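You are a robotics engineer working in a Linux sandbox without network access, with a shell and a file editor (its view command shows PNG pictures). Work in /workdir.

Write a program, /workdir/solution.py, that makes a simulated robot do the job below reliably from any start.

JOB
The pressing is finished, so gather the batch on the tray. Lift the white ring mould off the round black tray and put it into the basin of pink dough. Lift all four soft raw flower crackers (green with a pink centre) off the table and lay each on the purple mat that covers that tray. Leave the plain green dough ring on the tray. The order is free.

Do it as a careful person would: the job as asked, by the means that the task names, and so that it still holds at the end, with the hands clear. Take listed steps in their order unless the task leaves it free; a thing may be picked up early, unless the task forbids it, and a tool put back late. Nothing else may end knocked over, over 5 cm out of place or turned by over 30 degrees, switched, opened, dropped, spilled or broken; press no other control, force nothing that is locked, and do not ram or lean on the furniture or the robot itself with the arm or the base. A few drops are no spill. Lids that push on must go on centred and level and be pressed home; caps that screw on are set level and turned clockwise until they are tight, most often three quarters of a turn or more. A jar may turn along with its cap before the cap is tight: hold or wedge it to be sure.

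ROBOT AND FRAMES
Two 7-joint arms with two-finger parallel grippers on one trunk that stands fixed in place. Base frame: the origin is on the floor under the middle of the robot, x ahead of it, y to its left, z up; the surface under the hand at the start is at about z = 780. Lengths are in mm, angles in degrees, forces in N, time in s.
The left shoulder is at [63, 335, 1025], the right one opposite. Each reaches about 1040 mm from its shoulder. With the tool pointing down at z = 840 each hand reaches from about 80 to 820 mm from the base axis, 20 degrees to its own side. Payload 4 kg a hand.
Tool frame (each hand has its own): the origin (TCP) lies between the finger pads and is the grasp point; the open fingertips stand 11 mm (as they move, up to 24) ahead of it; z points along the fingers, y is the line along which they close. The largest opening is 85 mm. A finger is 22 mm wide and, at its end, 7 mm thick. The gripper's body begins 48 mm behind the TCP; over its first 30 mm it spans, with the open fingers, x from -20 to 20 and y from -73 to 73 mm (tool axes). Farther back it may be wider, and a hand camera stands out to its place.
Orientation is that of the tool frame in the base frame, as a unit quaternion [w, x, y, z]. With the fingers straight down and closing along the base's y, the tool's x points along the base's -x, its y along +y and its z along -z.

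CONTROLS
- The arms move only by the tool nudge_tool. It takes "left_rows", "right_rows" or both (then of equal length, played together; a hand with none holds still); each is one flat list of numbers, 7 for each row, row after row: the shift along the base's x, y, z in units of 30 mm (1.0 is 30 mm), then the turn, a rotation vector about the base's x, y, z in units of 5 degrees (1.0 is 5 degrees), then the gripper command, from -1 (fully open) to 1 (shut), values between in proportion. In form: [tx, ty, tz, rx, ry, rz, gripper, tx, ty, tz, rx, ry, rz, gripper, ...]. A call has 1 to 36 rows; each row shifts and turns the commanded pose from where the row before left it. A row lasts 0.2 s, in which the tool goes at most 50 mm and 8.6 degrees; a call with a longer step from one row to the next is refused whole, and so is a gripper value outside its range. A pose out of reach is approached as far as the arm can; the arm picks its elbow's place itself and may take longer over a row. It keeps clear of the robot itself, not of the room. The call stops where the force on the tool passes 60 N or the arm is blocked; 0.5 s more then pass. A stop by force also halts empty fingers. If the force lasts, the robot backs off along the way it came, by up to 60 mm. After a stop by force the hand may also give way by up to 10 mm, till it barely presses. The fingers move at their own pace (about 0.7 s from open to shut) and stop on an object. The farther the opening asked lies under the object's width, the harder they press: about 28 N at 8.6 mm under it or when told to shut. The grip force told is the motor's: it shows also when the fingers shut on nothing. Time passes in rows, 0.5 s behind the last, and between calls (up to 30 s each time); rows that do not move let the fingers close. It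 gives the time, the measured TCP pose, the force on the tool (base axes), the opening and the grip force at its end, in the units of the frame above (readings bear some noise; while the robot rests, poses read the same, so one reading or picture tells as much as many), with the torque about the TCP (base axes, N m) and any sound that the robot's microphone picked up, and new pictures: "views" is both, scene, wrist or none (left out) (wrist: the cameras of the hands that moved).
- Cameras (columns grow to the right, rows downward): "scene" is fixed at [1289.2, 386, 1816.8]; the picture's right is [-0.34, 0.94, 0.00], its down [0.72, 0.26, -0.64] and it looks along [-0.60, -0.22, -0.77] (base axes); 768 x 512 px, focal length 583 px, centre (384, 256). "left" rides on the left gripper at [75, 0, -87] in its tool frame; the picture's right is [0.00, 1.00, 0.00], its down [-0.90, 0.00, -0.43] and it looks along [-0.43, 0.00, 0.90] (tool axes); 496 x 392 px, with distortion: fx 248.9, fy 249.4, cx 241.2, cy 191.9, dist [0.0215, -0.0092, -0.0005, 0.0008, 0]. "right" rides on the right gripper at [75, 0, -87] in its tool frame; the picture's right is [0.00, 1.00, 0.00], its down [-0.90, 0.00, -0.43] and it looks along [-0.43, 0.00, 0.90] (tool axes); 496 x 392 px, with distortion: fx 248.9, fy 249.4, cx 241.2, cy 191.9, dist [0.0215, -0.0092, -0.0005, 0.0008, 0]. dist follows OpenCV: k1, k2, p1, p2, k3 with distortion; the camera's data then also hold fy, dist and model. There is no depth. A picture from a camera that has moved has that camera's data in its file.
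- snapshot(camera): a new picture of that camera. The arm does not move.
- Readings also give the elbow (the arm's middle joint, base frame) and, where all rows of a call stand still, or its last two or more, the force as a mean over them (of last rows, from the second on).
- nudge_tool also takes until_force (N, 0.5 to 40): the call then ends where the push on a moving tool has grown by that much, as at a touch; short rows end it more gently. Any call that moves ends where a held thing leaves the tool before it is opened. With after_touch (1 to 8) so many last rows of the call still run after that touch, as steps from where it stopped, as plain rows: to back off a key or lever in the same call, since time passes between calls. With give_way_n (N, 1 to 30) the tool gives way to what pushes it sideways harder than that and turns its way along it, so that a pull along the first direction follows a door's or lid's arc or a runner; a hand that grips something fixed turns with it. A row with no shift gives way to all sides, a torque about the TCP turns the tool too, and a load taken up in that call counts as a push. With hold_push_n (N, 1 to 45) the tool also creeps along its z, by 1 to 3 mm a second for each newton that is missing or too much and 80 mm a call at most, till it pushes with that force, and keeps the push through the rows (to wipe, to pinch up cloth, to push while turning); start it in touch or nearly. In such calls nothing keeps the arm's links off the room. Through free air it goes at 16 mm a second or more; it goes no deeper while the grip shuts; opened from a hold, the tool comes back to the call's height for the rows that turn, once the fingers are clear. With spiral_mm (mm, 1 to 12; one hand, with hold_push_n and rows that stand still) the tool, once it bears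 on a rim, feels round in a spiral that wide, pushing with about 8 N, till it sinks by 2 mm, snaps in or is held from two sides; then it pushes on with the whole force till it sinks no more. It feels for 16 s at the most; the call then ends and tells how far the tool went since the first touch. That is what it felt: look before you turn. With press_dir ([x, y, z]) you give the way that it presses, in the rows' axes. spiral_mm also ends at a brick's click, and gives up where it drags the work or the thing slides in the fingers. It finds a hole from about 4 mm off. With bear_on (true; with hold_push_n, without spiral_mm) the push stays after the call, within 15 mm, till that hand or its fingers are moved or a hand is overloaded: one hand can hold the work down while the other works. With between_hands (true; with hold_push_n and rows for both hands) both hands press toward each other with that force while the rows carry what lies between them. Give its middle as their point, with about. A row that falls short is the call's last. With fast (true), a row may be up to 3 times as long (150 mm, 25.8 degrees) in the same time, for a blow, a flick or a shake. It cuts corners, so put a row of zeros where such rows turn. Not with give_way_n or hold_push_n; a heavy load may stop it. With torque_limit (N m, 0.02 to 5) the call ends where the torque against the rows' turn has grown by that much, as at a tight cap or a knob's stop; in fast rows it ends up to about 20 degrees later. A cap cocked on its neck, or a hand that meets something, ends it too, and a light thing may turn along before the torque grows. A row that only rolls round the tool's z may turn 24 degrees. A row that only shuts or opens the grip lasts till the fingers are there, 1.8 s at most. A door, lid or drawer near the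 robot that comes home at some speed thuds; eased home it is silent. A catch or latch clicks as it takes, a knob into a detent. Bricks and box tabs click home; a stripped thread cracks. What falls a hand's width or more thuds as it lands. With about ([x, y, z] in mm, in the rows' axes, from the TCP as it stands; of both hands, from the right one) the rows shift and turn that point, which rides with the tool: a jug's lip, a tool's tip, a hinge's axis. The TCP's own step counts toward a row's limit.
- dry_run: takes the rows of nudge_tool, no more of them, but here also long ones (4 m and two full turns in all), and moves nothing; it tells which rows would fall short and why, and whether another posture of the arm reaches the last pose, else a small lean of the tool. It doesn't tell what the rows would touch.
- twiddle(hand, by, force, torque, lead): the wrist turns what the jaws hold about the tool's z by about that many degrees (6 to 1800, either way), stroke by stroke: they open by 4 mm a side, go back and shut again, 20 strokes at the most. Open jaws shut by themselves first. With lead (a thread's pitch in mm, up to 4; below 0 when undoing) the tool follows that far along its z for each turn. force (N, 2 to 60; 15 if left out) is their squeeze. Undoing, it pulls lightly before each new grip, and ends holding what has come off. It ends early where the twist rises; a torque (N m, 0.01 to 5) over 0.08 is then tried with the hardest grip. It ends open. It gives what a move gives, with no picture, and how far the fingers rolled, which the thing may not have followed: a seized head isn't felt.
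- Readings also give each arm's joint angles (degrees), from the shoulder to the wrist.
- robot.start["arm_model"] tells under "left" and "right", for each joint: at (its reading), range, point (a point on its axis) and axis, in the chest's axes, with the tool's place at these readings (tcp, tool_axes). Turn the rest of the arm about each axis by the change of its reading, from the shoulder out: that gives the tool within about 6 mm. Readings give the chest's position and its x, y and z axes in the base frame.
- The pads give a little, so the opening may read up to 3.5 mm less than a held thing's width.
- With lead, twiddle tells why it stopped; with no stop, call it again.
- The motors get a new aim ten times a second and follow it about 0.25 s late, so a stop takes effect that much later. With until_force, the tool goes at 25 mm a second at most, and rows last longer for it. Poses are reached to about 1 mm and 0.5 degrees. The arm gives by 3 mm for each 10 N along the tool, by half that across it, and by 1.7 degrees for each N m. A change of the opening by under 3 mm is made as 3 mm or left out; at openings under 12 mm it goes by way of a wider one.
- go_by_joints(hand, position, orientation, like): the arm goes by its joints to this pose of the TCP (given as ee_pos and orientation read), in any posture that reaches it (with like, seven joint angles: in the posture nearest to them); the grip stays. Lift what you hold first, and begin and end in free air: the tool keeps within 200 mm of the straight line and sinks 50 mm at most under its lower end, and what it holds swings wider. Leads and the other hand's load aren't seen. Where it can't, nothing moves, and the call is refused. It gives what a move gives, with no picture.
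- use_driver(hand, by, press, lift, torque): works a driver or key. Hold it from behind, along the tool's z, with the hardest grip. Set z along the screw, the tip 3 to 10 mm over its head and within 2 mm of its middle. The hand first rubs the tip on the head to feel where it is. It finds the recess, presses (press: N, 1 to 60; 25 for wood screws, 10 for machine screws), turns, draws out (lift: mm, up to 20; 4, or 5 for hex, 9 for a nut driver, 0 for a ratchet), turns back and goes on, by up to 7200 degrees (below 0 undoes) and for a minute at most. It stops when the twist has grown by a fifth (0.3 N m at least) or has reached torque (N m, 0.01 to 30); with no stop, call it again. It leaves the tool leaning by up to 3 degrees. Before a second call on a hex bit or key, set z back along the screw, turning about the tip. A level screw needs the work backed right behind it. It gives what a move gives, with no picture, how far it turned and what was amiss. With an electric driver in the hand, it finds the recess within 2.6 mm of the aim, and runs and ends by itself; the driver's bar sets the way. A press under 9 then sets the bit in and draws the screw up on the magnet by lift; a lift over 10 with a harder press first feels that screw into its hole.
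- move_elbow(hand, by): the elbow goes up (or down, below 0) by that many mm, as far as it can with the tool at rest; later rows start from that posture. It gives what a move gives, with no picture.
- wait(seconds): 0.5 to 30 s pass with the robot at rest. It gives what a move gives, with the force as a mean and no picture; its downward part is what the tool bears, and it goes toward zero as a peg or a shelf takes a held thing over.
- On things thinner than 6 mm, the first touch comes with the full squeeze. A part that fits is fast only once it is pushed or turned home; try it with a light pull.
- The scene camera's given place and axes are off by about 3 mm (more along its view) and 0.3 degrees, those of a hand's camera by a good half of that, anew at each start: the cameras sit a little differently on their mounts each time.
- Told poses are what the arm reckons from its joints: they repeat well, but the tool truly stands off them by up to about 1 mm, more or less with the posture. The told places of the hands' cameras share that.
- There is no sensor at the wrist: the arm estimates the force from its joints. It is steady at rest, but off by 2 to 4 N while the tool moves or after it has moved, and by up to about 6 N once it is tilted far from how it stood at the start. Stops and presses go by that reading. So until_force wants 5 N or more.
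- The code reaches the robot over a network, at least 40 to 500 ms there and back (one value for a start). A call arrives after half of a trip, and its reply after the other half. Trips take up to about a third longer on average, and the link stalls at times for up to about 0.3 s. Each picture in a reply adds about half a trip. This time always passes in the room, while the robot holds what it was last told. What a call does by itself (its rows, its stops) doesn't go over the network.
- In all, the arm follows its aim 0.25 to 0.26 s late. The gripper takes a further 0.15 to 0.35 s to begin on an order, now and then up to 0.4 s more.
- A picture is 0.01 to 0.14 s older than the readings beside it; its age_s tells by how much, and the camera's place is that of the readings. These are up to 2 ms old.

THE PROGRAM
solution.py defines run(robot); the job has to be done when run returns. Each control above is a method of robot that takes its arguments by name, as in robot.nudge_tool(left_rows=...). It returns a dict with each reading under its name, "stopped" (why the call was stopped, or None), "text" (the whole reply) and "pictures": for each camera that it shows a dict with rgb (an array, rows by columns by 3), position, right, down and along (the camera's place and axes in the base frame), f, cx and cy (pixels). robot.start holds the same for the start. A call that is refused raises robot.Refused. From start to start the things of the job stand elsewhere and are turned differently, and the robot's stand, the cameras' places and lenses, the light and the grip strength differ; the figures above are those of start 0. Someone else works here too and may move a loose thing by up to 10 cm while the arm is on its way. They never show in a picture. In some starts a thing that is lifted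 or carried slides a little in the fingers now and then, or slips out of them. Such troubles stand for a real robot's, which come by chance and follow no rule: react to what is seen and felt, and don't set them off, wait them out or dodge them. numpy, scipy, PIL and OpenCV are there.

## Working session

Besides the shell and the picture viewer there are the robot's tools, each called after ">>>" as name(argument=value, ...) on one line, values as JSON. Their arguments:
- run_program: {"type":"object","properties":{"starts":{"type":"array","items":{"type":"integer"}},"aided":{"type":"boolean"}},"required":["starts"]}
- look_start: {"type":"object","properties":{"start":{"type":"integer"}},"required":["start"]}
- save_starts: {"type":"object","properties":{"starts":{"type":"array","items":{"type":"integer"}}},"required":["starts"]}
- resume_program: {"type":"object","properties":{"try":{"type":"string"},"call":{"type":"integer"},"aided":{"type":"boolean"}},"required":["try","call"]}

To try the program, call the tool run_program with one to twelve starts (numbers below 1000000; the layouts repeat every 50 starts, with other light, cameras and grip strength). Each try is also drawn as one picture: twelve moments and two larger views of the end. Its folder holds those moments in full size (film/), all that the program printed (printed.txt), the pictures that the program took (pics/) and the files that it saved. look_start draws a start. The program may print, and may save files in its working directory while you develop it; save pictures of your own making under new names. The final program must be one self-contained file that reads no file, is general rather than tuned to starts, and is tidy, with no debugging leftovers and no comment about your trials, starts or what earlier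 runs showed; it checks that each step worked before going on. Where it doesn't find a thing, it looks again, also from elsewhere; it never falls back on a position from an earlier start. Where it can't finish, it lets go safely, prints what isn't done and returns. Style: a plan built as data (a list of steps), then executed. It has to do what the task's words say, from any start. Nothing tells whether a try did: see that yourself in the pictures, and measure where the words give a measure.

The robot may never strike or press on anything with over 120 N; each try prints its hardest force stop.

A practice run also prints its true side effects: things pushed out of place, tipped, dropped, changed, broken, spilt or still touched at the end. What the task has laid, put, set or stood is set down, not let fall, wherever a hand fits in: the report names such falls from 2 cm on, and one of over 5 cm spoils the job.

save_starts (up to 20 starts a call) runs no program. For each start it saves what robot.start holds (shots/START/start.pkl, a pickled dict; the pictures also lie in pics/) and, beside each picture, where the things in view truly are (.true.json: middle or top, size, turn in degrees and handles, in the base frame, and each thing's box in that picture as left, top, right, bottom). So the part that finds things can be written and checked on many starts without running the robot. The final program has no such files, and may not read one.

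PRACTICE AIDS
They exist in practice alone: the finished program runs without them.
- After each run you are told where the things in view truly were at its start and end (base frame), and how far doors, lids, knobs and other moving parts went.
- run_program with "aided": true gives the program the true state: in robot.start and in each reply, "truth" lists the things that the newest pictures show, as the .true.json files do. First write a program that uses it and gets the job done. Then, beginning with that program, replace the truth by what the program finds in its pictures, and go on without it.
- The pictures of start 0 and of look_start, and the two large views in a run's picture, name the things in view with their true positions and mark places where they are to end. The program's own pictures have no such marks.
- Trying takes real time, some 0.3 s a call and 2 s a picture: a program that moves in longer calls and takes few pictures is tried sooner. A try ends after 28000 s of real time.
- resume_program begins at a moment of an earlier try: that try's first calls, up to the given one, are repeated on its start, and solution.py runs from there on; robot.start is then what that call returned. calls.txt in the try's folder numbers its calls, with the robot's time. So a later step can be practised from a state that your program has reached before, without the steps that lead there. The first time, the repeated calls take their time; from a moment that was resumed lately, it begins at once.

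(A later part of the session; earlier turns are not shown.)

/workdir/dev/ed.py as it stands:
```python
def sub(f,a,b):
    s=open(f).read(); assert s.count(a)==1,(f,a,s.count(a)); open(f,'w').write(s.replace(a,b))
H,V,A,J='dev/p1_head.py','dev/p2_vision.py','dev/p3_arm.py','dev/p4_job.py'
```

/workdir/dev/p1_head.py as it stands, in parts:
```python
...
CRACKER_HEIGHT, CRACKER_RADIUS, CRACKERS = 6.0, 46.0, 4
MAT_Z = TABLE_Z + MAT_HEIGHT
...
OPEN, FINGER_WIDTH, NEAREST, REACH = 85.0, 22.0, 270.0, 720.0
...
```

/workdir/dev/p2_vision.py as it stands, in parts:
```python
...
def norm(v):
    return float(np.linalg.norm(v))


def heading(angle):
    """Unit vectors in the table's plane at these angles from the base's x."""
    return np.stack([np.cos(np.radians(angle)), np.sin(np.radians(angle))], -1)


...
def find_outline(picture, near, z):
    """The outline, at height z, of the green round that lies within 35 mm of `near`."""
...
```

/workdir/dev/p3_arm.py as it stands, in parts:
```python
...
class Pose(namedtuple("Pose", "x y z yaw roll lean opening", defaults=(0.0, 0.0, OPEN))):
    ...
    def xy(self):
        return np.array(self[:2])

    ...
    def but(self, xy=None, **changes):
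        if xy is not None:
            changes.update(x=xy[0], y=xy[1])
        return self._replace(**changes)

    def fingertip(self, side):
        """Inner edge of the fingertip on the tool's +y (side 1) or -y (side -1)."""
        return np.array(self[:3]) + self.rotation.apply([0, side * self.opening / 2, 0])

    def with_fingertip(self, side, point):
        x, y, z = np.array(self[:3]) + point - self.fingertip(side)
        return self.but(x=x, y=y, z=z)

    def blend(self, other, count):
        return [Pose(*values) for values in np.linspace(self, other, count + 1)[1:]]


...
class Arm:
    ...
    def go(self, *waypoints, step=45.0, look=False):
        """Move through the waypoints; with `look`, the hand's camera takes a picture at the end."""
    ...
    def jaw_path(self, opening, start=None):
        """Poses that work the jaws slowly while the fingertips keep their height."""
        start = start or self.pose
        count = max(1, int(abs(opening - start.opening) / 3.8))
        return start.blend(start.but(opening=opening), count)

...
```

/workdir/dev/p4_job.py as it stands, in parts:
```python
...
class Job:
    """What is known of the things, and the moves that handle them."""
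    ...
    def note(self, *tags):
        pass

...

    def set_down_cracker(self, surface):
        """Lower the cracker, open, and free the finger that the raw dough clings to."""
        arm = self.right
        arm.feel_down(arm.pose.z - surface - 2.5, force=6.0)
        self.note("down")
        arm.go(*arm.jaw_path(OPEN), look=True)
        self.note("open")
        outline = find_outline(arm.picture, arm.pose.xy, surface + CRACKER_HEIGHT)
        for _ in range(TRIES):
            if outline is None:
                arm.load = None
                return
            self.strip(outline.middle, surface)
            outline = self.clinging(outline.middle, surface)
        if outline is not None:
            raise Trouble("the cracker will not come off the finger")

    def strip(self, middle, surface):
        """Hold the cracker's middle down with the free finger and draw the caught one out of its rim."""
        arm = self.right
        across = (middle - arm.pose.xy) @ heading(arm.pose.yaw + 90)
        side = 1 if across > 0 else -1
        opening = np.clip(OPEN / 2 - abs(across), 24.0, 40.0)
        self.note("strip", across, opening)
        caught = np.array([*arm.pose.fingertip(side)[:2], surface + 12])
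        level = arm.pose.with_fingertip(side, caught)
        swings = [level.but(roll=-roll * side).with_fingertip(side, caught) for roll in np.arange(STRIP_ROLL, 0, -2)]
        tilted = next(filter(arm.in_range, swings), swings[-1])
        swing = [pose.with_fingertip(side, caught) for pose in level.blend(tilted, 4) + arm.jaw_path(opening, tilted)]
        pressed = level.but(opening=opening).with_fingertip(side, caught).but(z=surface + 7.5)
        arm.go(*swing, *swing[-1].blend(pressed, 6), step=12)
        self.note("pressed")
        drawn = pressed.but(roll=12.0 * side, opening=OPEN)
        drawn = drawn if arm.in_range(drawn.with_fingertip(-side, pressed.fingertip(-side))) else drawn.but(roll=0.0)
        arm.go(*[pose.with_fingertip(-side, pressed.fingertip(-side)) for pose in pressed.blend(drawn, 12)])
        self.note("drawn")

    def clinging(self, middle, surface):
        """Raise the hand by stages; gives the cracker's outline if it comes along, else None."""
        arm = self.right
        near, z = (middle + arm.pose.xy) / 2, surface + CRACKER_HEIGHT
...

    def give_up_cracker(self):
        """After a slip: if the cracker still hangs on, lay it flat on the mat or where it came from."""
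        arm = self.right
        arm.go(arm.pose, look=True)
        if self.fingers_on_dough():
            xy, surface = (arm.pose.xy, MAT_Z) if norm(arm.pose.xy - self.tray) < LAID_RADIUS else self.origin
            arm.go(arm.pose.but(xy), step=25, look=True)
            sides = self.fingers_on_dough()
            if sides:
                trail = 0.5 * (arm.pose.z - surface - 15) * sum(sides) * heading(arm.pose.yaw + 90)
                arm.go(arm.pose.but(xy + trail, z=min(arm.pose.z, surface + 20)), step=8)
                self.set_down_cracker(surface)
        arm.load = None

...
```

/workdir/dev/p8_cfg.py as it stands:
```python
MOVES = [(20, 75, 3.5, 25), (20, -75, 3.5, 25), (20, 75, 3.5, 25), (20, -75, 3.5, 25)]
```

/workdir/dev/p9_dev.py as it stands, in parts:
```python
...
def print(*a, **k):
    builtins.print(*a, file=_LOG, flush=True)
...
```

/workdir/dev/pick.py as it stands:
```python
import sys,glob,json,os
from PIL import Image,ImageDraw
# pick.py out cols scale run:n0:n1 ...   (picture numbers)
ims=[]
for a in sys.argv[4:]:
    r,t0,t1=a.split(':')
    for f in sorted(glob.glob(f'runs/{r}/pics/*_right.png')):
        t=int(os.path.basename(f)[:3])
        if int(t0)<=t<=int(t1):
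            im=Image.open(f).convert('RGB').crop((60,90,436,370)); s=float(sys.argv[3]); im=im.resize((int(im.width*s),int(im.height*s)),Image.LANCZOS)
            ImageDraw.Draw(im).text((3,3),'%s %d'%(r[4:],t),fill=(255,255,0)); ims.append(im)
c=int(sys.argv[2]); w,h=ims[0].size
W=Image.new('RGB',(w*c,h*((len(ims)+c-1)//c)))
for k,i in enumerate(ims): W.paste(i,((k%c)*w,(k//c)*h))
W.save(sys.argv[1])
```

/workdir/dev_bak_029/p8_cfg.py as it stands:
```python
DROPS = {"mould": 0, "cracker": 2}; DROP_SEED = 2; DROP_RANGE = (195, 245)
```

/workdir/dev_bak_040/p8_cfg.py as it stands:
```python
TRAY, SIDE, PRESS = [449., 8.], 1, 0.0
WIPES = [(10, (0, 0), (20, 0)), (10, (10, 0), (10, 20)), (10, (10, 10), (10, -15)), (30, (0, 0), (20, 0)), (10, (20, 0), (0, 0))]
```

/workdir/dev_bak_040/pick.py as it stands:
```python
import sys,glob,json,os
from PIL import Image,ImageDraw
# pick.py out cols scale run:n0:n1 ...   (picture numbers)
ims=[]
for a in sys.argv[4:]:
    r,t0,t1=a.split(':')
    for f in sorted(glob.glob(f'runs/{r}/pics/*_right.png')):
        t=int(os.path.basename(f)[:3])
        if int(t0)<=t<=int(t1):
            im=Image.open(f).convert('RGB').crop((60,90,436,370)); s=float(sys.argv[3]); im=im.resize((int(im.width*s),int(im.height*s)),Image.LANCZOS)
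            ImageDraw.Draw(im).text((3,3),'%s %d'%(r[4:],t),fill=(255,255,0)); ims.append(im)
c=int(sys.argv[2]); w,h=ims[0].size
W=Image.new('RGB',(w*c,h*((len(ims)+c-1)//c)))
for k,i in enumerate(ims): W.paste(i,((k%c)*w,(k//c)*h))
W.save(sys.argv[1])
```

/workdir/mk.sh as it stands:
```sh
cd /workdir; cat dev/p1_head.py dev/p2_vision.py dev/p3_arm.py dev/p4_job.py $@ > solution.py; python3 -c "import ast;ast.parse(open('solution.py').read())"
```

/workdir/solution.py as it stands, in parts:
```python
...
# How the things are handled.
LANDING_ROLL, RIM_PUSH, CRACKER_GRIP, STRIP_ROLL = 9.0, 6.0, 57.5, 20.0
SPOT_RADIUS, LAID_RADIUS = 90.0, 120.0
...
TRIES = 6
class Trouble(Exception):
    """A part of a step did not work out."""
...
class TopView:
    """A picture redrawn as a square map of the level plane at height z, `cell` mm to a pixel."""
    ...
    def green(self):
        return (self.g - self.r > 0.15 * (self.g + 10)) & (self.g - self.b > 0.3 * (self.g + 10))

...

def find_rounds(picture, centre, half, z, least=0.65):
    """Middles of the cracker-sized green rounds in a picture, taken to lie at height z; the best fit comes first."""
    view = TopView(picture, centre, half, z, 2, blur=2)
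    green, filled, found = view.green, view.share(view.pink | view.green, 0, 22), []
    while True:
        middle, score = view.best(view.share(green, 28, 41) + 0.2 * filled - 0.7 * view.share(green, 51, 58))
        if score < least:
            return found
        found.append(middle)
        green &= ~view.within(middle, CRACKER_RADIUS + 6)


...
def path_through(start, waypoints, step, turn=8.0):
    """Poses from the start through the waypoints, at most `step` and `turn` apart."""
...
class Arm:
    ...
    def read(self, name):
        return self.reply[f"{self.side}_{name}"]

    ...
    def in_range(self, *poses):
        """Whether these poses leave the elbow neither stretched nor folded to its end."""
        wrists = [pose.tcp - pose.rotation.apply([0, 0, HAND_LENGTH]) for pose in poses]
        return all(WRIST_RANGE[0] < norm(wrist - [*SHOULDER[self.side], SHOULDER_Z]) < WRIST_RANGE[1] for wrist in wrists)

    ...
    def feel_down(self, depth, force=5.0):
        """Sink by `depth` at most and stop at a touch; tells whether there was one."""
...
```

```bash
cd /workdir; for d in runs/04[45]_*; do echo $d; grep -v jaws $d/log.txt| sed 's/; w.*tipz//'; done; python3 dev/pick.py v/w1.png 5 0.9 044_start209:0:999 045_start214:0:999
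```

```text
runs/044_start209
  start    t 150 {-1: np.float64(0.0), 1: np.float64(1.0)}  838.5 | z 841 top 849 rel 2.5 d -7 5 r 9
  move     t 150 9.29 1 89.22 75  838.5 | z 841 top 849 rel 2.5 d -7 5 r 9
  turned   t 156   854.9 | z 841 top 849 rel -13.9 d -26 12 r 15
  wiped    t 159   854.2 | z 841 top 849 rel -13.2 d -27 9 r 36
  up       t 161   875.5 | z 848 top 865 rel -27.5 d -23 11 r 39
  move     t 161 9.29 1 124.89 -75  875.5 | z 848 top 865 rel -27.5 d -23 11 r 39
  turned   t 168   853.8 | z 841 top 849 rel -12.8 d 50 25 r 32
  wiped    t 171   853.8 | z 840 top 849 rel -13.8 d 55 24 r 42
  up       t 173   876.0 | z 847 top 862 rel -29.0 d 52 26 r 44
  move     t 173 9.29 1 124.78 75  876.0 | z 847 top 862 rel -29.0 d 52 26 r 44
  turned   t 183   854.3 | z 841 top 849 rel -13.3 d -20 5 r 81
  wiped    t 186   854.6 | z 841 top 849 rel -13.6 d -23 5 r 98
  up       t 188   875.2 | z 845 top 863 rel -30.2 d -23 8 r 98
  move     t 188 9.29 1 164.25 -75  875.2 | z 845 top 863 rel -30.2 d -23 8 r 98
  turned   t 195   853.8 | z 841 top 849 rel -12.8 d -19 -8 r 82
  wiped    t 198   854.1 | z 841 top 849 rel -13.1 d -18 -14 r 100
  up       t 200   875.9 | z 854 top 868 rel -21.9 d -15 -16 r 98
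runs/045_start214
  start    t 252 {-1: np.float64(0.0), 1: np.float64(0.08205128205128205)}  838.2 | z 841 top 850 rel 2.8 d 20 9 r 22
  move     t 252 7.48 1 270.76 75  838.2 | z 841 top 850 rel 2.8 d 20 9 r 22
  turned   t 259   853.9 | z 841 top 849 rel -12.9 d -6 7 r 56
  wiped    t 262   854.2 | z 841 top 849 rel -13.2 d -6 8 r 70
  up       t 264   875.7 | z 850 top 863 rel -25.7 d 21 8 r 94
  move     t 264 7.48 1 380.07 -75  875.7 | z 850 top 863 rel -25.7 d 21 8 r 94
  turned   t 271   854.3 | z 841 top 850 rel -13.3 d 40 26 r 96
  wiped    t 274   854.0 | z 841 top 849 rel -13.0 d 42 23 r 76
  up       t 276   875.6 | z 849 top 862 rel -26.6 d 41 24 r 75
  move     t 276 7.48 1 374.15 75  875.6 | z 849 top 862 rel -26.6 d 41 24 r 75
  turned   t 286   854.0 | z 846 top 855 rel -8.0 d -7 7 r 86
  wiped    t 289   853.7 | z 846 top 855 rel -7.7 d -9 6 r 83
  up       t 291   875.9 | z 855 top 875 rel -20.9 d -7 10 r 79
  move     t 291 7.48 1 75.73 -75  875.9 | z 855 top 875 rel -20.9 d -7 10 r 79
  turned   t 308   854.1 | z 840 top 849 rel -14.1 d 63 47 r 116
  wiped    t 311   854.1 | z 847 top 859 rel -7.1 d 53 69 r 99
  up       t 313   875.8 | z 847 top 859 rel -28.8 d 53 69 r 99
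```

```bash
cd /workdir; cat > dev/p8_exp.py <<'E'


def run(robot):
    job = Job(robot); arm = job.right
    arm.pose = arm.pose.but(yaw=arm.pose.yaw % 360, opening=OPEN)
    if arm.pose.yaw < 95: arm.pose = arm.pose.but(yaw=arm.pose.yaw + 360)
    job.tray = arm.pose.xy.copy()
    surface = MAT_Z
    def truth():
        T = [t for t in arm.reply["truth"] if t["name"] == "raw flower cracker"]
        return min(T, key=lambda t: norm(np.array(t["centre"]) - np.array(arm.pose[:3])))
    def wait(s, tag):
        robot.wait(seconds=s); arm.go(arm.pose, look=True); job.note(tag, truth().get("size"))
    arm.go(arm.pose, look=True); job.note("start", truth())
    outline = find_outline(arm.picture, arm.pose.xy, surface + CRACKER_HEIGHT)
    across = (outline.middle - arm.pose.xy) @ heading(arm.pose.yaw + 90)
    side = 1 if across > 0 else -1
    low = arm.pose
    arm.go(low.but(z=surface + 35), step=6, look=True); job.note("up")
    for _ in range(3): wait(15, "hang")
    if truth()["centre"][2] < 843: return
    arm.go(low.but(z=surface + 4), step=6, look=True); job.note("down")
    opening = 30.0
    caught = np.array([*arm.pose.fingertip(side)[:2], surface + 12])
    level = arm.pose.with_fingertip(side, caught)
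    tilted = level.but(roll=-20 * side).with_fingertip(side, caught)
    swing = [pose.with_fingertip(side, caught) for pose in level.blend(tilted, 4) + arm.jaw_path(opening, tilted)]
    pressed = level.but(opening=opening).with_fingertip(side, caught).but(z=surface + 7.5)
    arm.go(*swing, *swing[-1].blend(pressed, 6), step=12, look=True); job.note("pressed ")
    pin = pressed.fingertip(-side)
    for op in (36, 42, 48, 54):
        drawn = pressed.but(opening=op).with_fingertip(-side, pin)
        arm.go(drawn, drawn, look=True); job.note("draw", op)
        wait(15, "held")
    arm.go(arm.pose.but(z=surface + 30), step=6, look=True); job.note("up")
E
sh mk.sh dev/p9_dev.py dev/p8_cfg.py dev/p8_exp.py
```

```text
(no output)
```

>>> resume_program(try="036_start209", call=64, aided=true)

```text
start 209: the program ran to its end; ended at 290 s after 23 calls; force stops 0; side effects: raw is still touched; picture: runs/046_start209/film.png
truly, at the start (base frame, mm): ring mould middle [399.0, -71.0, 842.0], turned 134.0 degrees; pink dough basin middle [783.0, 450.0, 863.0], turned -90.0 degrees; raw flower cracker middle [352.0, -335.0, 784.0]; round tray top top [449.0, 8.0, 832.0], turned -90.0 degrees; raw flower cracker middle [361.0, -449.0, 784.0]; raw flower cracker middle [485.0, -306.0, 785.0]; raw flower cracker middle [500.0, -449.0, 784.0]; green dough ring middle [436.0, 142.0, 839.0]; net mat middle [441.0, 3.0, 835.0], its own corners [[300.0, 143.0, 835.0], [304.0, -135.0, 835.0], [563.0, -150.0, 835.0], [579.0, 142.0, 835.0]], 100% lying open; net mat middle [448.0, 8.0, 834.0], its own corners [[318.0, 157.0, 834.0], [297.0, -124.0, 834.0], [578.0, -142.0, 834.0], [583.0, 154.0, 834.0]], 100% lying open; net mat middle [453.0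, 12.0, 833.0], its own corners [[311.0, 158.0, 833.0], [320.0, -143.0, 833.0], [595.0, -134.0, 833.0], [585.0, 166.0, 833.0]], 100% lying open; round footed tray middle [449.0, 8.0, 806.0], turned -90.0 degrees; pink dough plunger middle [392.0, 409.0, 815.0], turned 16.0 degrees
truly, at the end (base frame, mm): ring mould middle [848.0, 493.0, 793.0], turned 133.0 degrees; pink dough basin middle [783.0, 450.0, 863.0], turned -90.0 degrees; raw flower cracker middle [512.0, 60.0, 844.0]; round tray top top [449.0, 8.0, 832.0], turned -90.0 degrees; raw flower cracker middle [361.0, -449.0, 784.0]; raw flower cracker middle [362.0, 47.0, 841.0]; raw flower cracker middle [500.0, -449.0, 784.0]; net mat middle [453.0, 11.0, 833.0], its own corners [[310.0, 156.0, 833.0], [321.0, -146.0, 833.0], [596.0, -135.0, 833.0], [584.0, 166.0, 833.0]], 100% lying open; net mat middle [448.0, 6.0, 834.0], its own corners [[318.0, 155.0, 834.0], [297.0, -126.0, 834.0], [579.0, -143.0, 834.0], [582.0, 153.0, 834.0]], 100% lying open; net mat middle [441.0, 1.0, 835.0], its own corners [[300.0, 140.0, 835.0], [305.0, -138.0, 835.0], [565.0, -151.0, 835.0], [579.0, 142.0, 835.0]], 100% lying open; round footed tray middle [449.0, 8.0, 806.0], turned -90.0 degrees; green dough ring middle [436.0, 140.0, 839.0]; green dough paddle middle [366.0, 626.0, 932.0], turned 121.0 degrees; pink dough plunger middle [392.0, 409.0, 815.0], turned 16.0 degrees; pink dough press middle [388.0, 423.0, 813.0], turned 16.0 degrees; packing strap offcut middle [562.0, 336.0, 780.0], its own corners [[465.0, 319.0, 780.0], [459.0, 302.0, 780.0], [664.0, 355.0, 780.0], [660.0, 369.0, 780.0]], 100% lying open
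```

```bash
cd /workdir; for d in runs/046_*; do echo $d; grep -v jaws $d/log.txt| sed 's/; w.*Fz//'; done; python3 dev/pick.py v/w1.png 5 0.9 046_start209:0:999
```

```text
runs/046_start209
  start    t 150 {'name': 'raw flower cracker', 'centre': [520.0, 42.0, 841.0], 'corners': [[553.0, 27.0, 837.0], [535.0, 83.0, 837.0], [481.0, 54.0, 841.0], [494.0, 13.0, 837.0]], 'top_z': 849.0}  0.0 tipz 838.5 | z 841 top 849 rel 2.5 d -7 5 r 9
  up       t 152   -2.0 tipz 871.4 | z 853 top 873 rel -18.4 d 6 4 r 7
  hang     t 169 None  -1.9 tipz 871.0 | z 851 top 873 rel -20.0 d 7 4 r 8
  hang     t 187 None  -1.7 tipz 871.0 | z 850 top 873 rel -21.0 d 7 4 r 8
  hang     t 204 None  -1.8 tipz 871.0 | z 850 top 872 rel -21.0 d 9 3 r 9
  down     t 206   1.7 tipz 839.2 | z 840 top 849 rel 0.8 d 9 1 r 9
  pressed  t 212   4.1 tipz 844.9 | z 841 top 848 rel -3.9 d 11 -28 r 11
  draw     t 214 36  4.2 tipz 844.8 | z 841 top 847 rel -3.8 d 11 -30 r 11
  held     t 231 None  4.1 tipz 844.6 | z 841 top 847 rel -3.6 d 11 -30 r 11
  draw     t 233 42  4.6 tipz 844.5 | z 841 top 847 rel -3.5 d 11 -33 r 11
  held     t 250 None  4.4 tipz 844.5 | z 841 top 847 rel -3.5 d 11 -33 r 11
  draw     t 252 48  5.1 tipz 844.2 | z 841 top 847 rel -3.2 d 11 -36 r 11
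  held     t 269 None  4.7 tipz 844.1 | z 841 top 847 rel -3.1 d 11 -36 r 11
  draw     t 271 54  2.8 tipz 844.1 | z 841 top 847 rel -3.1 d 11 -39 r 11
  held     t 288 None  2.8 tipz 844.1 | z 841 top 847 rel -3.1 d 11 -39 r 11
  up       t 290   -1.2 tipz 865.2 | z 844 top 867 rel -21.2 d 12 -30 r 15
```

View /workdir/v/w1.png

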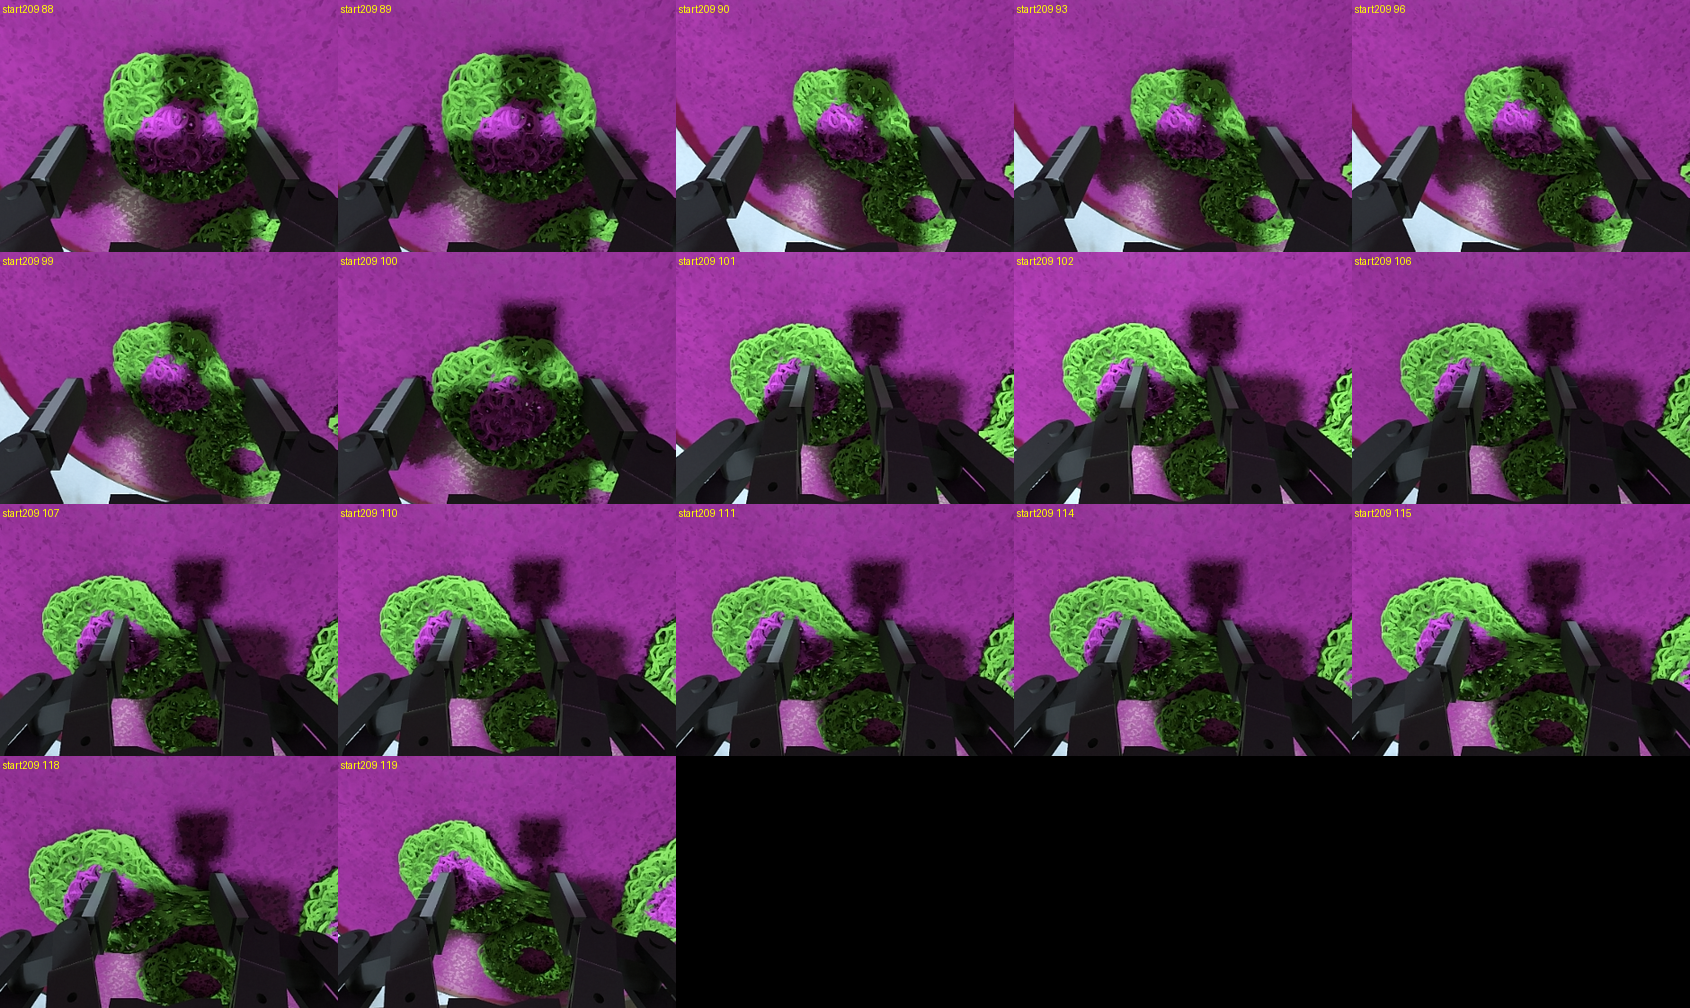

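```bash
cd /workdir; for r in 005 006 007 008 009 010 011 012 013 014 015 016 017 018 019 020 021 022 023 024; do for d in runs/${r}_*; do echo "$d $(ls $d | tr '\n' ' ' | cut -c1-80) $(cat $d/log.txt $d/printed.txt 2>/dev/null | wc -l)"; break; done; done; head -c 1500 runs/011_*/printed.txt | cut -c1-200 | head -50; cat dev/p8_bench.py; grep -h "CRACKER_GRIP" dev_bak_023/p1_head.py dev_bak_029/p1_head.py
```

```text
runs/005_start0 calls.txt film film.png pics printed.txt solution.py  68
runs/006_start0 calls.txt film film.png pics printed.txt solution.py  64
runs/007_start9 calls.txt film film.png pics printed.txt solution.py trials.txt  1
runs/008_start0 calls.txt film film.png pics printed.txt solution.py trials.txt  20
runs/009_start0 film film.png log.txt pics printed.txt solution.py  20
runs/010_start0 calls.txt film film.png log.txt pics printed.txt solution.py  51
runs/011_start0 calls.txt film film.png log.txt pics printed.txt solution.py  4
runs/012_start3 calls.txt film film.png pics printed.txt solution.py  54
runs/013_start3 calls.txt film film.png log.txt pics printed.txt solution.py  45
runs/014_start3 calls.txt film film.png pics printed.txt solution.py  14
runs/015_start3 calls.txt film film.png pics printed.txt solution.py  8
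runs/016_start3 calls.txt film film.png log.txt pics printed.txt solution.py  66
runs/017_start3 calls.txt film film.png log.txt pics printed.txt solution.py  60
runs/018_start5 calls.txt film film.png log.txt pics printed.txt solution.py  29
runs/019_start5 calls.txt film film.png log.txt printed.txt solution.py  37
runs/020_start10 calls.txt film film.png log.txt pics printed.txt solution.py  30
runs/021_start10 calls.txt film film.png log.txt pics printed.txt solution.py  65
runs/022_start4 calls.txt film film.png log.txt pics printed.txt solution.py  16
runs/023_start15 calls.txt film film.png log.txt pics printed.txt solution.py  37
runs/024_start15 calls.txt film film.png log.txt pics printed.txt solution.py  99
==> runs/011_start0/printed.txt <==

==> runs/011_start1/printed.txt <==
Traceback (most recent call last):
  File "solution.py", line 689, in run
    arm.go(arm.pose.but(z=max(arm.pose.z, MAT_Z + 60)), step=10)
    ~~~~~~^^^^^^^^^^^^^^^^^^^^^^^^^^^^^^^^^^^^^^^^^^^^^^^^^^^^^^
  File "solution.py", line 341, in go
    raise Trouble(self.reply["stopped"] or f"the {self.side} hand fell short of its goal")
<run_path>.Trouble: the right hand fell short of its goal

==> runs/011_start2/printed.txt <==
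Traceback (most recent call last):
  File "solution.py", line 689, in run
    arm.go(arm.pose.but(z=max(arm.pose.z, MAT_Z + 60)), step=10)
    ~~~~~~^^^^^^^^^^^^^^^^^^^^^^^^^^^^^^^^^^^^^^^^^^^^^^^^^^^^^^
  File "solution.py", line 341, in go
    raise Trouble(self.reply["stopped"] or f"the {self.side} hand fell short of its goal")
<run_path>.Trouble: the right hand fell short of its goal

==> runs/011_start3/printed.txt <==
Traceback (most recent call last):
  File "solution.py", line 689, in run
    arm.go(arm.pose.but(z=max(arm.pose.z, MAT_Z + 60)), step=10)
    ~~~~~~^^^^^^^^^^^^^^^^^^^^^^^^^^^^^^^^^^^^^^^^^^^^^^^^^^^^^^
  File "solution.py", line 341, in go
    raise Trouble(self.reply["stopped"] or f"the {self.side} hand fell short of its goal")
<run_path>.Trouble: the right hand fell short of its goal


_take = Job.take_cracker
def _take2(self, *a):
    global RIM_PUSH
    k = getattr(self, "_k", int(abs(self.robot.start["left_ee_pos"][0]) * 10) if ROTATE else 0); self._k = k + 1
    RIM_PUSH = PUSHES[k % len(PUSHES)]
    print("  PUSH", RIM_PUSH)
    return _take(self, *a)
Job.take_cracker = _take2
_note0 = Job.note
def _note2(self, tag, *more):
    if tag == "level":
        from PIL import Image
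        p = self.robot.snapshot(camera="right")["pictures"]["right"]
        self._n = getattr(self, "_n", 0) + 1
        Image.fromarray(np.asarray(p["rgb"], np.uint8)).save("level%d_%d.png" % (self._n, RIM_PUSH))
    _note0(self, tag, *more)
Job.note = _note2
CRACKER_GRIP, STRIP_ROLL = 57.5, 20.0
CRACKER_GRIP, STRIP_ROLL = 57.5, 20.0
```

```bash
cd /workdir; for r in 005_start0 006_start0 008_start0 010_start0; do echo "== $r"; cat runs/$r/printed.txt runs/$r/trials.txt runs/$r/log.txt 2>/dev/null | cut -c1-170 | head -24; done; grep -h "GRIP\|SQUEEZE" runs/01[0-9]_*/solution.py | sort | uniq -c | sort -rn | head
```

```text
== 005_start0
===== (479, -307) 62
 t 3.0 pos [479.2, -307.8, 849.0] q [-0.002, -0.642, 0.767, 0.001] F [1.2, -0.1, 0.7] w 85.3 gf 0.1 stop None
 t 4.1 pos [479.0, -306.8, 810.7] q [0.002, -0.643, 0.766, -0.001] F [0.0, 2.1, 1.5] w 85.3 gf 0.0 stop None
    TRUE [485.0, -306.0, 785.0] [[520.0, -301.0, 781.0], [480.0, -270.0, 784.0], [440.0, -308.0, 784.0], [479.0, -350.0, 784.0]] 792.0
touch t 7.8 pos [479.7, -307.1, 790.9] q [0.002, -0.642, 0.767, -0.001] F [1.4, 0.8, 1.5] w 85.3 gf 0.4 stop stopped in row 12 (right hand): the force on the tool changed
 t 9.2 pos [479.1, -305.9, 791.9] q [0.002, -0.642, 0.767, -0.001] F [1.5, 0.6, 0.7] w 85.3 gf 0.1 stop None
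shut t 11.3 pos [478.9, -306.1, 799.6] q [0.0, -0.642, 0.767, -0.001] F [0.4, 1.3, 0.8] w 61.9 gf 0.9 stop None
    TRUE [482.0, -306.0, 785.0] [[510.0, -286.0, 784.0], [476.0, -268.0, 784.0], [446.0, -332.0, 783.0], [501.0, -342.0, 785.0]] 793.0
lift t 14.2 pos [478.1, -307.2, 880.9] q [0.0, -0.642, 0.767, -0.001] F [0.8, 1.0, 0.8] w 61.5 gf 0.6 stop None
shake t 15.9 pos [478.2, -307.6, 879.8] q [0.003, -0.642, 0.767, -0.003] F [2.3, 0.8, 0.3] w 61.5 gf 0.3 stop None
    TRUE [481.0, -305.0, 857.0] [[507.0, -281.0, 859.0], [475.0, -269.0, 864.0], [446.0, -331.0, 850.0], [498.0, -341.0, 857.0]] 870.0
lower t 18.7 pos [478.9, -306.7, 800.9] q [0.002, -0.642, 0.767, -0.002] F [1.1, 0.8, 2.9] w 61.9 gf 1.4 stop None
open t 21.0 pos [479.0, -307.0, 793.3] q [0.002, -0.642, 0.767, -0.002] F [1.4, 1.1, 1.5] w 85.3 gf 0.1 stop None
    TRUE [482.0, -304.0, 785.0] [[512.0, -285.0, 784.0], [476.0, -267.0, 784.0], [446.0, -331.0, 784.0], [501.0, -340.0, 786.0]] 792.0
lift t 22.9 pos [479.4, -306.4, 811.7] q [0.002, -0.642, 0.767, -0.002] F [0.4, 1.3, 0.8] w 85.3 gf 0.1 stop None
    TRUE [482.0, -304.0, 785.0] [[512.0, -285.0, 784.0], [476.0, -267.0, 784.0], [446.0, -331.0, 784.0], [478.0, -349.0, 784.0]] 792.0
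 t 25.0 pos [478.9, -306.7, 860.3] q [0.002, -0.642, 0.767, -0.002] F [2.1, 2.4, 1.4] w 85.3 gf 0.2 stop None
===== (500, -446) 68
 t 26.7 pos [500.2, -446.1, 850.2] q [-0.001, 0.71, -0.705, -0.004] F [0.2, 0.4, 0.5] w 85.3 gf 0.0 stop None
 t 28.0 pos [499.5, -446.1, 809.5] q [-0.001, -0.706, 0.708, -0.002] F [2.4, 0.8, 2.1] w 85.3 gf 0.1 stop None
    TRUE [500.0, -449.0, 784.0] [[531.0, -480.0, 784.0], [527.0, -420.0, 784.0], [464.0, -430.0, 781.0], [472.0, -482.0, 784.0]] 793.0
touch t 31.6 pos [500.0, -446.1, 790.8] q [-0.001, -0.706, 0.708, -0.002] F [1.4, 0.5, 3.2] w 85.3 gf 0.7 stop stopped in row 11 (right hand): the force on the tool chang
 t 32.9 pos [499.5, -445.7, 792.1] q [0.0, -0.706, 0.708, -0.002] F [1.3, 1.4, 2.0] w 85.3 gf 0.0 stop None
shut t 35.5 pos [500.1, -445.4, 798.4] q [-0.002, -0.706, 0.708, -0.001] F [0.1, 0.7, 1.5] w 68.5 gf 1.6 stop None
== 006_start0
===== [ 479. -308.] 60
 t 3.2 pos [478.7, -308.4, 849.7] F [0.9, 0.3, 1.2] w 85.3 gf 0.1 stop 
 t 4.5 pos [479.8, -308.2, 802.6] F [0.6, 1.1, 1.5] w 85.3 gf 0.0 stop 
touch t 7.4 pos [479.2, -308.5, 790.8] F [1.1, 1.3, 1.9] w 85.3 gf 0.5 stop stopped in row 9 (right hand): the force on the tool changed by as muc
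shut t 9.7 pos [479.7, -307.8, 798.6] F [2.0, -0.1, 4.0] w 60.5 gf 2.5 stop 
    TRUE [483.0, -305.0, 785.0] rel tip: c 5.4 [3, 6, 4, 5] top 13 [[508.0, -280.0], [457.0, -279.0], [447.0, -331.0], [502.0, -341.0]]
lift t 12.2 pos [478.3, -308.0, 828.1] F [-0.7, 0.9, 1.2] w 60.1 gf 0.7 stop 
    TRUE [481.0, -305.0, 809.0] rel tip: c -0.0 [0, 7, -3, 3] top 8 [[506.0, -279.0], [457.0, -280.0], [446.0, -332.0], [500.0, -341.0]]
shake t 21.5 pos [478.3, -308.6, 827.4] F [1.8, 1.7, 1.4] w 59.6 gf 0.7 stop 
    TRUE [481.0, -305.0, 803.0] rel tip: c -5.2 [1, 4, -11, -3] top 8 [[504.0, -280.0], [473.0, -269.0], [446.0, -331.0], [498.0, -341.0]]
lower t 23.6 pos [478.9, -307.8, 799.9] F [0.9, 0.3, 2.2] w 60.1 gf 0.9 stop 
open t 25.7 pos [479.1, -307.7, 792.0] F [1.2, 1.7, 3.4] w 85.3 gf 0.0 stop 
    TRUE [489.0, -305.0, 785.0] rel tip: c 3.9 [3, 4, 3, 3] top 11 [[518.0, -287.0], [484.0, -268.0], [451.0, -331.0], [484.0, -350.0]]
lift t 27.8 pos [478.7, -308.1, 812.2] F [1.1, 0.1, 0.2] w 85.3 gf 0.2 stop 
    TRUE [491.0, -306.0, 791.0] rel tip: c -10.3 [-5, -15, -18, -9] top 2 [[520.0, -288.0], [486.0, -270.0], [453.0, -331.0], [484.0, -350.0]]
 t 30.1 pos [479.6, -308.3, 859.9] F [0.4, 0.6, 1.1] w 85.3 gf 0.1 stop 
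===== [ 500. -447.] 60
 t 31.9 pos [500.1, -446.8, 850.0] F [0.3, 1.6, 1.4] w 85.3 gf 0.1 stop 
 t 33.2 pos [499.7, -447.6, 803.0] F [1.3, 1.7, 1.4] w 85.3 gf 0.0 stop 
touch t 36.0 pos [500.0, -446.6, 790.8] F [0.7, 0.2, 2.0] w 85.3 gf 0.1 stop stopped in row 9 (right hand): the force on the tool changed by as muc
shut t 38.3 pos [498.9, -446.5, 798.8] F [-1.4, 1.4, 5.3] w 60.9 gf 2.8 stop 
    TRUE [500.0, -449.0, 785.0] rel tip: c 5.1 [2, 4, 1, 4] top 14 [[526.0, -484.0], [525.0, -419.0], [469.0, -429.0], [474.0, -484.0]]
lift t 40.8 pos [501.1, -447.0, 827.9] F [1.4, 0.9, -0.1] w 60.1 gf 0.1 stop 
    TRUE [503.0, -450.0, 810.0] rel tip: c 1.2 [-3, 3, 1, 3] top 8 [[528.0, -485.0], [533.0, -424.0], [471.0, -429.0], [476.0, -484.0]]
== 008_start0
Traceback (most recent call last):
  File "solution.py", line 118, in run
    C[k]=trial(a,k,C[k],H[k],yaw*sg,w,w2)
         ~~~~~^^^^^^^^^^^^^^^^^^^^^^^^^^^
  File "solution.py", line 97, in trial
    a.play([(top+[0,10*(1-np.cos(t)),0],q,w) for t in np.linspace(0,4*np.pi,17)[1:]]); r2=rel(a)
    ~~~~~~^^^^^^^^^^^^^^^^^^^^^^^^^^^^^^^^^^^^^^^^^^^^^^^^^^^^^^^^^^^^^^^^^^^^^^^^^^^
  File "solution.py", line 56, in play
    s.last=s.r.nudge_tool(**{s.h+'_rows':s.rows(path)},**k)
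           ~~~~~~~~~~~~~~^^^^^^^^^^^^^^^^^^^^^^^^^^^^^^^^^^
Refused: row 1 steps farther than a row can; nothing moved
0 yaw   90 w 64>64 wid 90 z0 779.8 gf 2.0 0.1 rel   4.1  -2.6  -5.6 | open   3.6 z 784.0 784.0 793.0 
1 yaw   90 w 64>64 wid 93 z0 779.8 gf 2.0 0.2 rel   4.0  -3.1  -6.6 | open   4.1 z 785.0 784.0 793.0 
2 yaw   90 w 64>64 wid 92 z0 779.8 gf 1.4 0.9 rel   5.3   3.2  -0.7 | open   4.2 z 785.0 785.0 792.0 
3 yaw   90 w 64>64 wid 90 z0 779.6 gf 2.5 0.9 rel   5.2   0.9  -3.9 | open   4.2 z 785.0 788.0 798.0 STUCK
== 010_start0
basin [786. 448.] spot [870. 418.] 39.293765408777
mould [486.5  21.5] 1.0
mould [486.5  21.5] 0.754978597164154
grip 4.8 24.5
held (array([486.5,  15.5]), 0.47063109278678894)
touch True Pose(x=np.float64(862.6563444254365), y=np.float64(464.72644564700147), z=np.float64(811.6585672444103), yaw=np.float64(188.93170106506147), roll=np.float64(0.
surface 778.7 width 90.3 yaw 80 [30.0, 43.7, 42.8, 107.6, -39.5, 48.4, -66.0]
  shut     t 63.7 w 61.1 gf 2.3 Fz 7.4 tipz 779.6 sag 9.0 | true z 785 top 793 rel 5.4 d 3 -3
  lift     t 65.7 w 60.5 gf 0.2 Fz 0.6 tipz 800.4 sag 16.4 | true z 801 top 809 rel 0.6 d 4 -4
  carried  t 69.8 w 60.5 gf 0.1 Fz 1.3 tipz 857.6 sag 16.3 | true z 854 top 866 rel -3.6 d 4 -2
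  open     t 73.1 w 84.8 gf 0.1 Fz 1.4 tipz 838.0 sag -2.2 | true z 841 top 848 rel 3.0 d 4 -10
  up       t 75.1 w 84.8 gf 0.1 Fz 0.2 tipz 855.4 sag 10.2 | true z 847 top 860 rel -8.4 d 4 -11
   before 2.7 -4.6 shift 3.9 -5.3
  pressed  t 82.0 w 39.9 gf 0.3 Fz 3.0 tipz 845.8 sag None | true z 841 top 848 rel -4.8 d 4 13
  drawn    t 85.3 w 85.7 gf 1.2 Fz 4.8 tipz 853.4 sag None | true z 840 top 847 rel -13.4 d 2 33
  stripped t 87.3 w 85.3 gf 0.0 Fz 2.8 tipz 853.4 sag None | true z 841 top 847 rel -12.4 d 2 34
TROUBLE stripped
on tray [[362.0, 44.0], [440.0, 134.0]]
surface 779.4 width 90.3 yaw 80 [29.6, 32.8, 41.1, 131.5, -40.4, 33.5, -56.6]
  shut     t 108.9 w 61.5 gf 2.8 Fz 7.2 tipz 779.4 sag 15.8 | true z 785 top 795 rel 5.6 d -7 -2
  lift     t 110.8 w 60.9 gf 0.7 Fz 0.5 tipz 801.3 sag 19.6 | true z 803 top 809 rel 1.7 d -6 -1
  carried  t 115.3 w 60.9 gf 0.4 Fz 1.0 tipz 857.6 sag 12.9 | true z 854 top 864 rel -3.6 d -7 -1
  open     t 118.7 w 85.3 gf 0.1 Fz 1.7 tipz 838.2 sag 3.7 | true z 841 top 848 rel 2.8 d -7 -9
  up       t 120.6 w 85.3 gf 0.1 Fz 1.0 tipz 855.9 sag 16.1 | true z 847 top 859 rel -8.9 d -7 -9
     11         grip = level.but(middle, opening=width - SQUEEZE)
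      9 SQUEEZE = 30.0
      6 CRACKER_GRIP, STRIP_ROLL = 57.5, 20.0
      6         if arm.read("width") < CRACKER_GRIP - 1.8:
      6         arm.go(*arm.jaw_path(CRACKER_GRIP), look=True)
      2 SQUEEZE, STRIP_ROLL = 29.0, 20.0
      2     print("CRACKER sq", SQUEEZE)
      2     global SQUEEZE
      2     SQUEEZE = random.SystemRandom().choice([25.0, 30.0])
```

```bash
cd /workdir; cat > /tmp/e1.py <<'E'
exec(open('dev/ed.py').read())
s=open('dev/p4_job.py').read()
a=s.index('    def set_down_cracker(self, surface):'); b=s.index('    def give_up_cracker(self):')
new='''    def set_down_cracker(self, surface):
        """Lay the cracker down while the jaws open, and free the fingers that the raw dough clings to."""
        arm = self.right
        arm.feel_down(arm.pose.z - surface - 11, force=6.0)
        self.note("down")
        arm.go(*arm.pose.blend(arm.pose.but(z=surface + 2.5, opening=OPEN), 7), look=True)
        self.note("open")
        side = None
        for _ in range(TRIES):
            side = self.caught_finger(surface, side)
            if side is None:
                arm.load = None
                return
            self.strip(side, surface)
        raise Trouble("the cracker will not come off the finger")

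    def caught_finger(self, surface, suspect):
        """Raise the hand by stages; gives the side of a finger that the cracker comes along with, else None."""
        arm = self.right
        for height in (24, 48):
            before = arm.picture
            arm.go(arm.pose.but(z=arm.pose.z + 6), arm.pose.but(z=surface + height, roll=0.0), step=6, look=True)
            moved = dough_shift(before, arm.picture, arm.pose.xy, surface + CRACKER_HEIGHT)
            tips = self.dough_at_tips()
            self.note("raised", height, moved, tips[-1], tips[1], arm.reply["text"].count("pics/") and "")
            if self.clings(moved):
                return suspect if suspect and tips[suspect] > 0.2 else max(tips, key=tips.get)
        return None

    def clings(self, moved):
        return moved > 100

    def dough_at_tips(self):
        pose = self.right.pose
        view = TopView(self.right.picture, pose.xy, 60, pose.z + 1, 1.0, blur=1.0)
        along, across = ((view.xy - pose.xy) @ heading([pose.yaw, pose.yaw + 90]).T).transpose(2, 0, 1)
        return {side: float(view.green[(np.abs(along) < 14) & (np.abs(side * across - pose.opening / 2 + 4) < 2.5)].mean())
                for side in (-1, 1)}

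    def strip(self, side, surface):
        """Hold the cracker's middle down with the free finger and draw the caught one out of its rim."""
        arm = self.right
        self.note("strip", side, 0)
        caught = np.array([*arm.pose.fingertip(side)[:2], surface + 12])
        level = arm.pose.with_fingertip(side, caught)
        swings = [level.but(roll=-roll * side).with_fingertip(side, caught) for roll in np.arange(STRIP_ROLL, 0, -2)]
        tilted = next(filter(arm.in_range, swings), swings[-1])
        pressed = level.but(opening=STRIP_OPENING).with_fingertip(side, caught).but(z=surface + 7.5)
        swing = [pose.with_fingertip(side, caught) for pose in level.blend(tilted, 4) + arm.jaw_path(STRIP_OPENING, tilted)]
        arm.go(*path_through(arm.pose, [level], 6), *swing, *swing[-1].blend(pressed, 6), step=12)
        self.note("pressed")
        drawn = pressed.but(roll=12.0 * side, opening=OPEN)
        drawn = drawn if arm.in_range(drawn.with_fingertip(-side, pressed.fingertip(-side))) else drawn.but(roll=0.0)
        arm.go(*[pose.with_fingertip(-side, pressed.fingertip(-side)) for pose in pressed.blend(drawn, 12)], look=True)
        self.note("drawn")

'''
open('dev/p4_job.py','w').write(s[:a]+new+s[b:])
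sub(H,'LANDING_ROLL, RIM_PUSH, CRACKER_GRIP, STRIP_ROLL = 9.0, 6.0, 57.5, 20.0','LANDING_ROLL, RIM_PUSH, CRACKER_GRIP = 9.0, 6.0, 57.5\nSTRIP_ROLL, STRIP_OPENING = 20.0, 34.0')
sub(V,'''def find_rounds(''','''def dough_shift(before, after, near, z):
    """Area over which green dough has come or gone between two pictures, leaving out what the fingers hide."""
    old, new = [TopView(picture, near, 90, z, 1.0, blur=1.0) for picture in (before, after)]
    changed = old.seen & new.seen & (old.green & new.pink | old.pink & new.green)
    return float(ndimage.binary_opening(changed, iterations=2).sum())


def find_rounds(''')
E
python3 /tmp/e1.py
cat > dev/p8_bench.py <<'E'


import pickle
_take = Job.take_cracker
def _take2(self, *a):
    global CRACKER_GRIP
    k = getattr(self, "_k", int(abs(self.robot.start["left_ee_pos"][0]) * 10)); self._k = k + 1
    CRACKER_GRIP = GRIPS[k % len(GRIPS)]
    print("  PUSH", CRACKER_GRIP)
    return _take(self, *a)
Job.take_cracker = _take2
_shift = dough_shift
_PAIRS = []
def dough_shift(before, after, near, z):
    _PAIRS.append(dict(before=before, after=after, near=near, z=z))
    return _shift(before, after, near, z)
def _clings(self, moved):
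    arm = self.right
    T = [t for t in arm.reply["truth"] if t["name"] == "raw flower cracker"]
    t = min(T, key=lambda t: norm(np.array(t["centre"]) - np.array(arm.pose[:3])))
    truly = t["top_z"] > arm.pose.z - 3
    _PAIRS[-1].update(truth=t, pose=tuple(arm.pose), truly=truly)
    pickle.dump(_PAIRS, open("pairs.pkl", "wb"))
    return truly
Job.clings = _clings
E
echo 'GRIPS = [61.0, 64.0, 67.0]' > dev/p8_cfg.py
sed -i 's/, arm.reply\["text"\].count("pics\/") and "")/)/' dev/p4_job.py
sh mk.sh dev/p9_dev.py dev/p8_cfg.py dev/p8_bench.py; grep -n 'note("raised' solution.py
```

```text
831:            self.note("raised", height, moved, tips[-1], tips[1])
```

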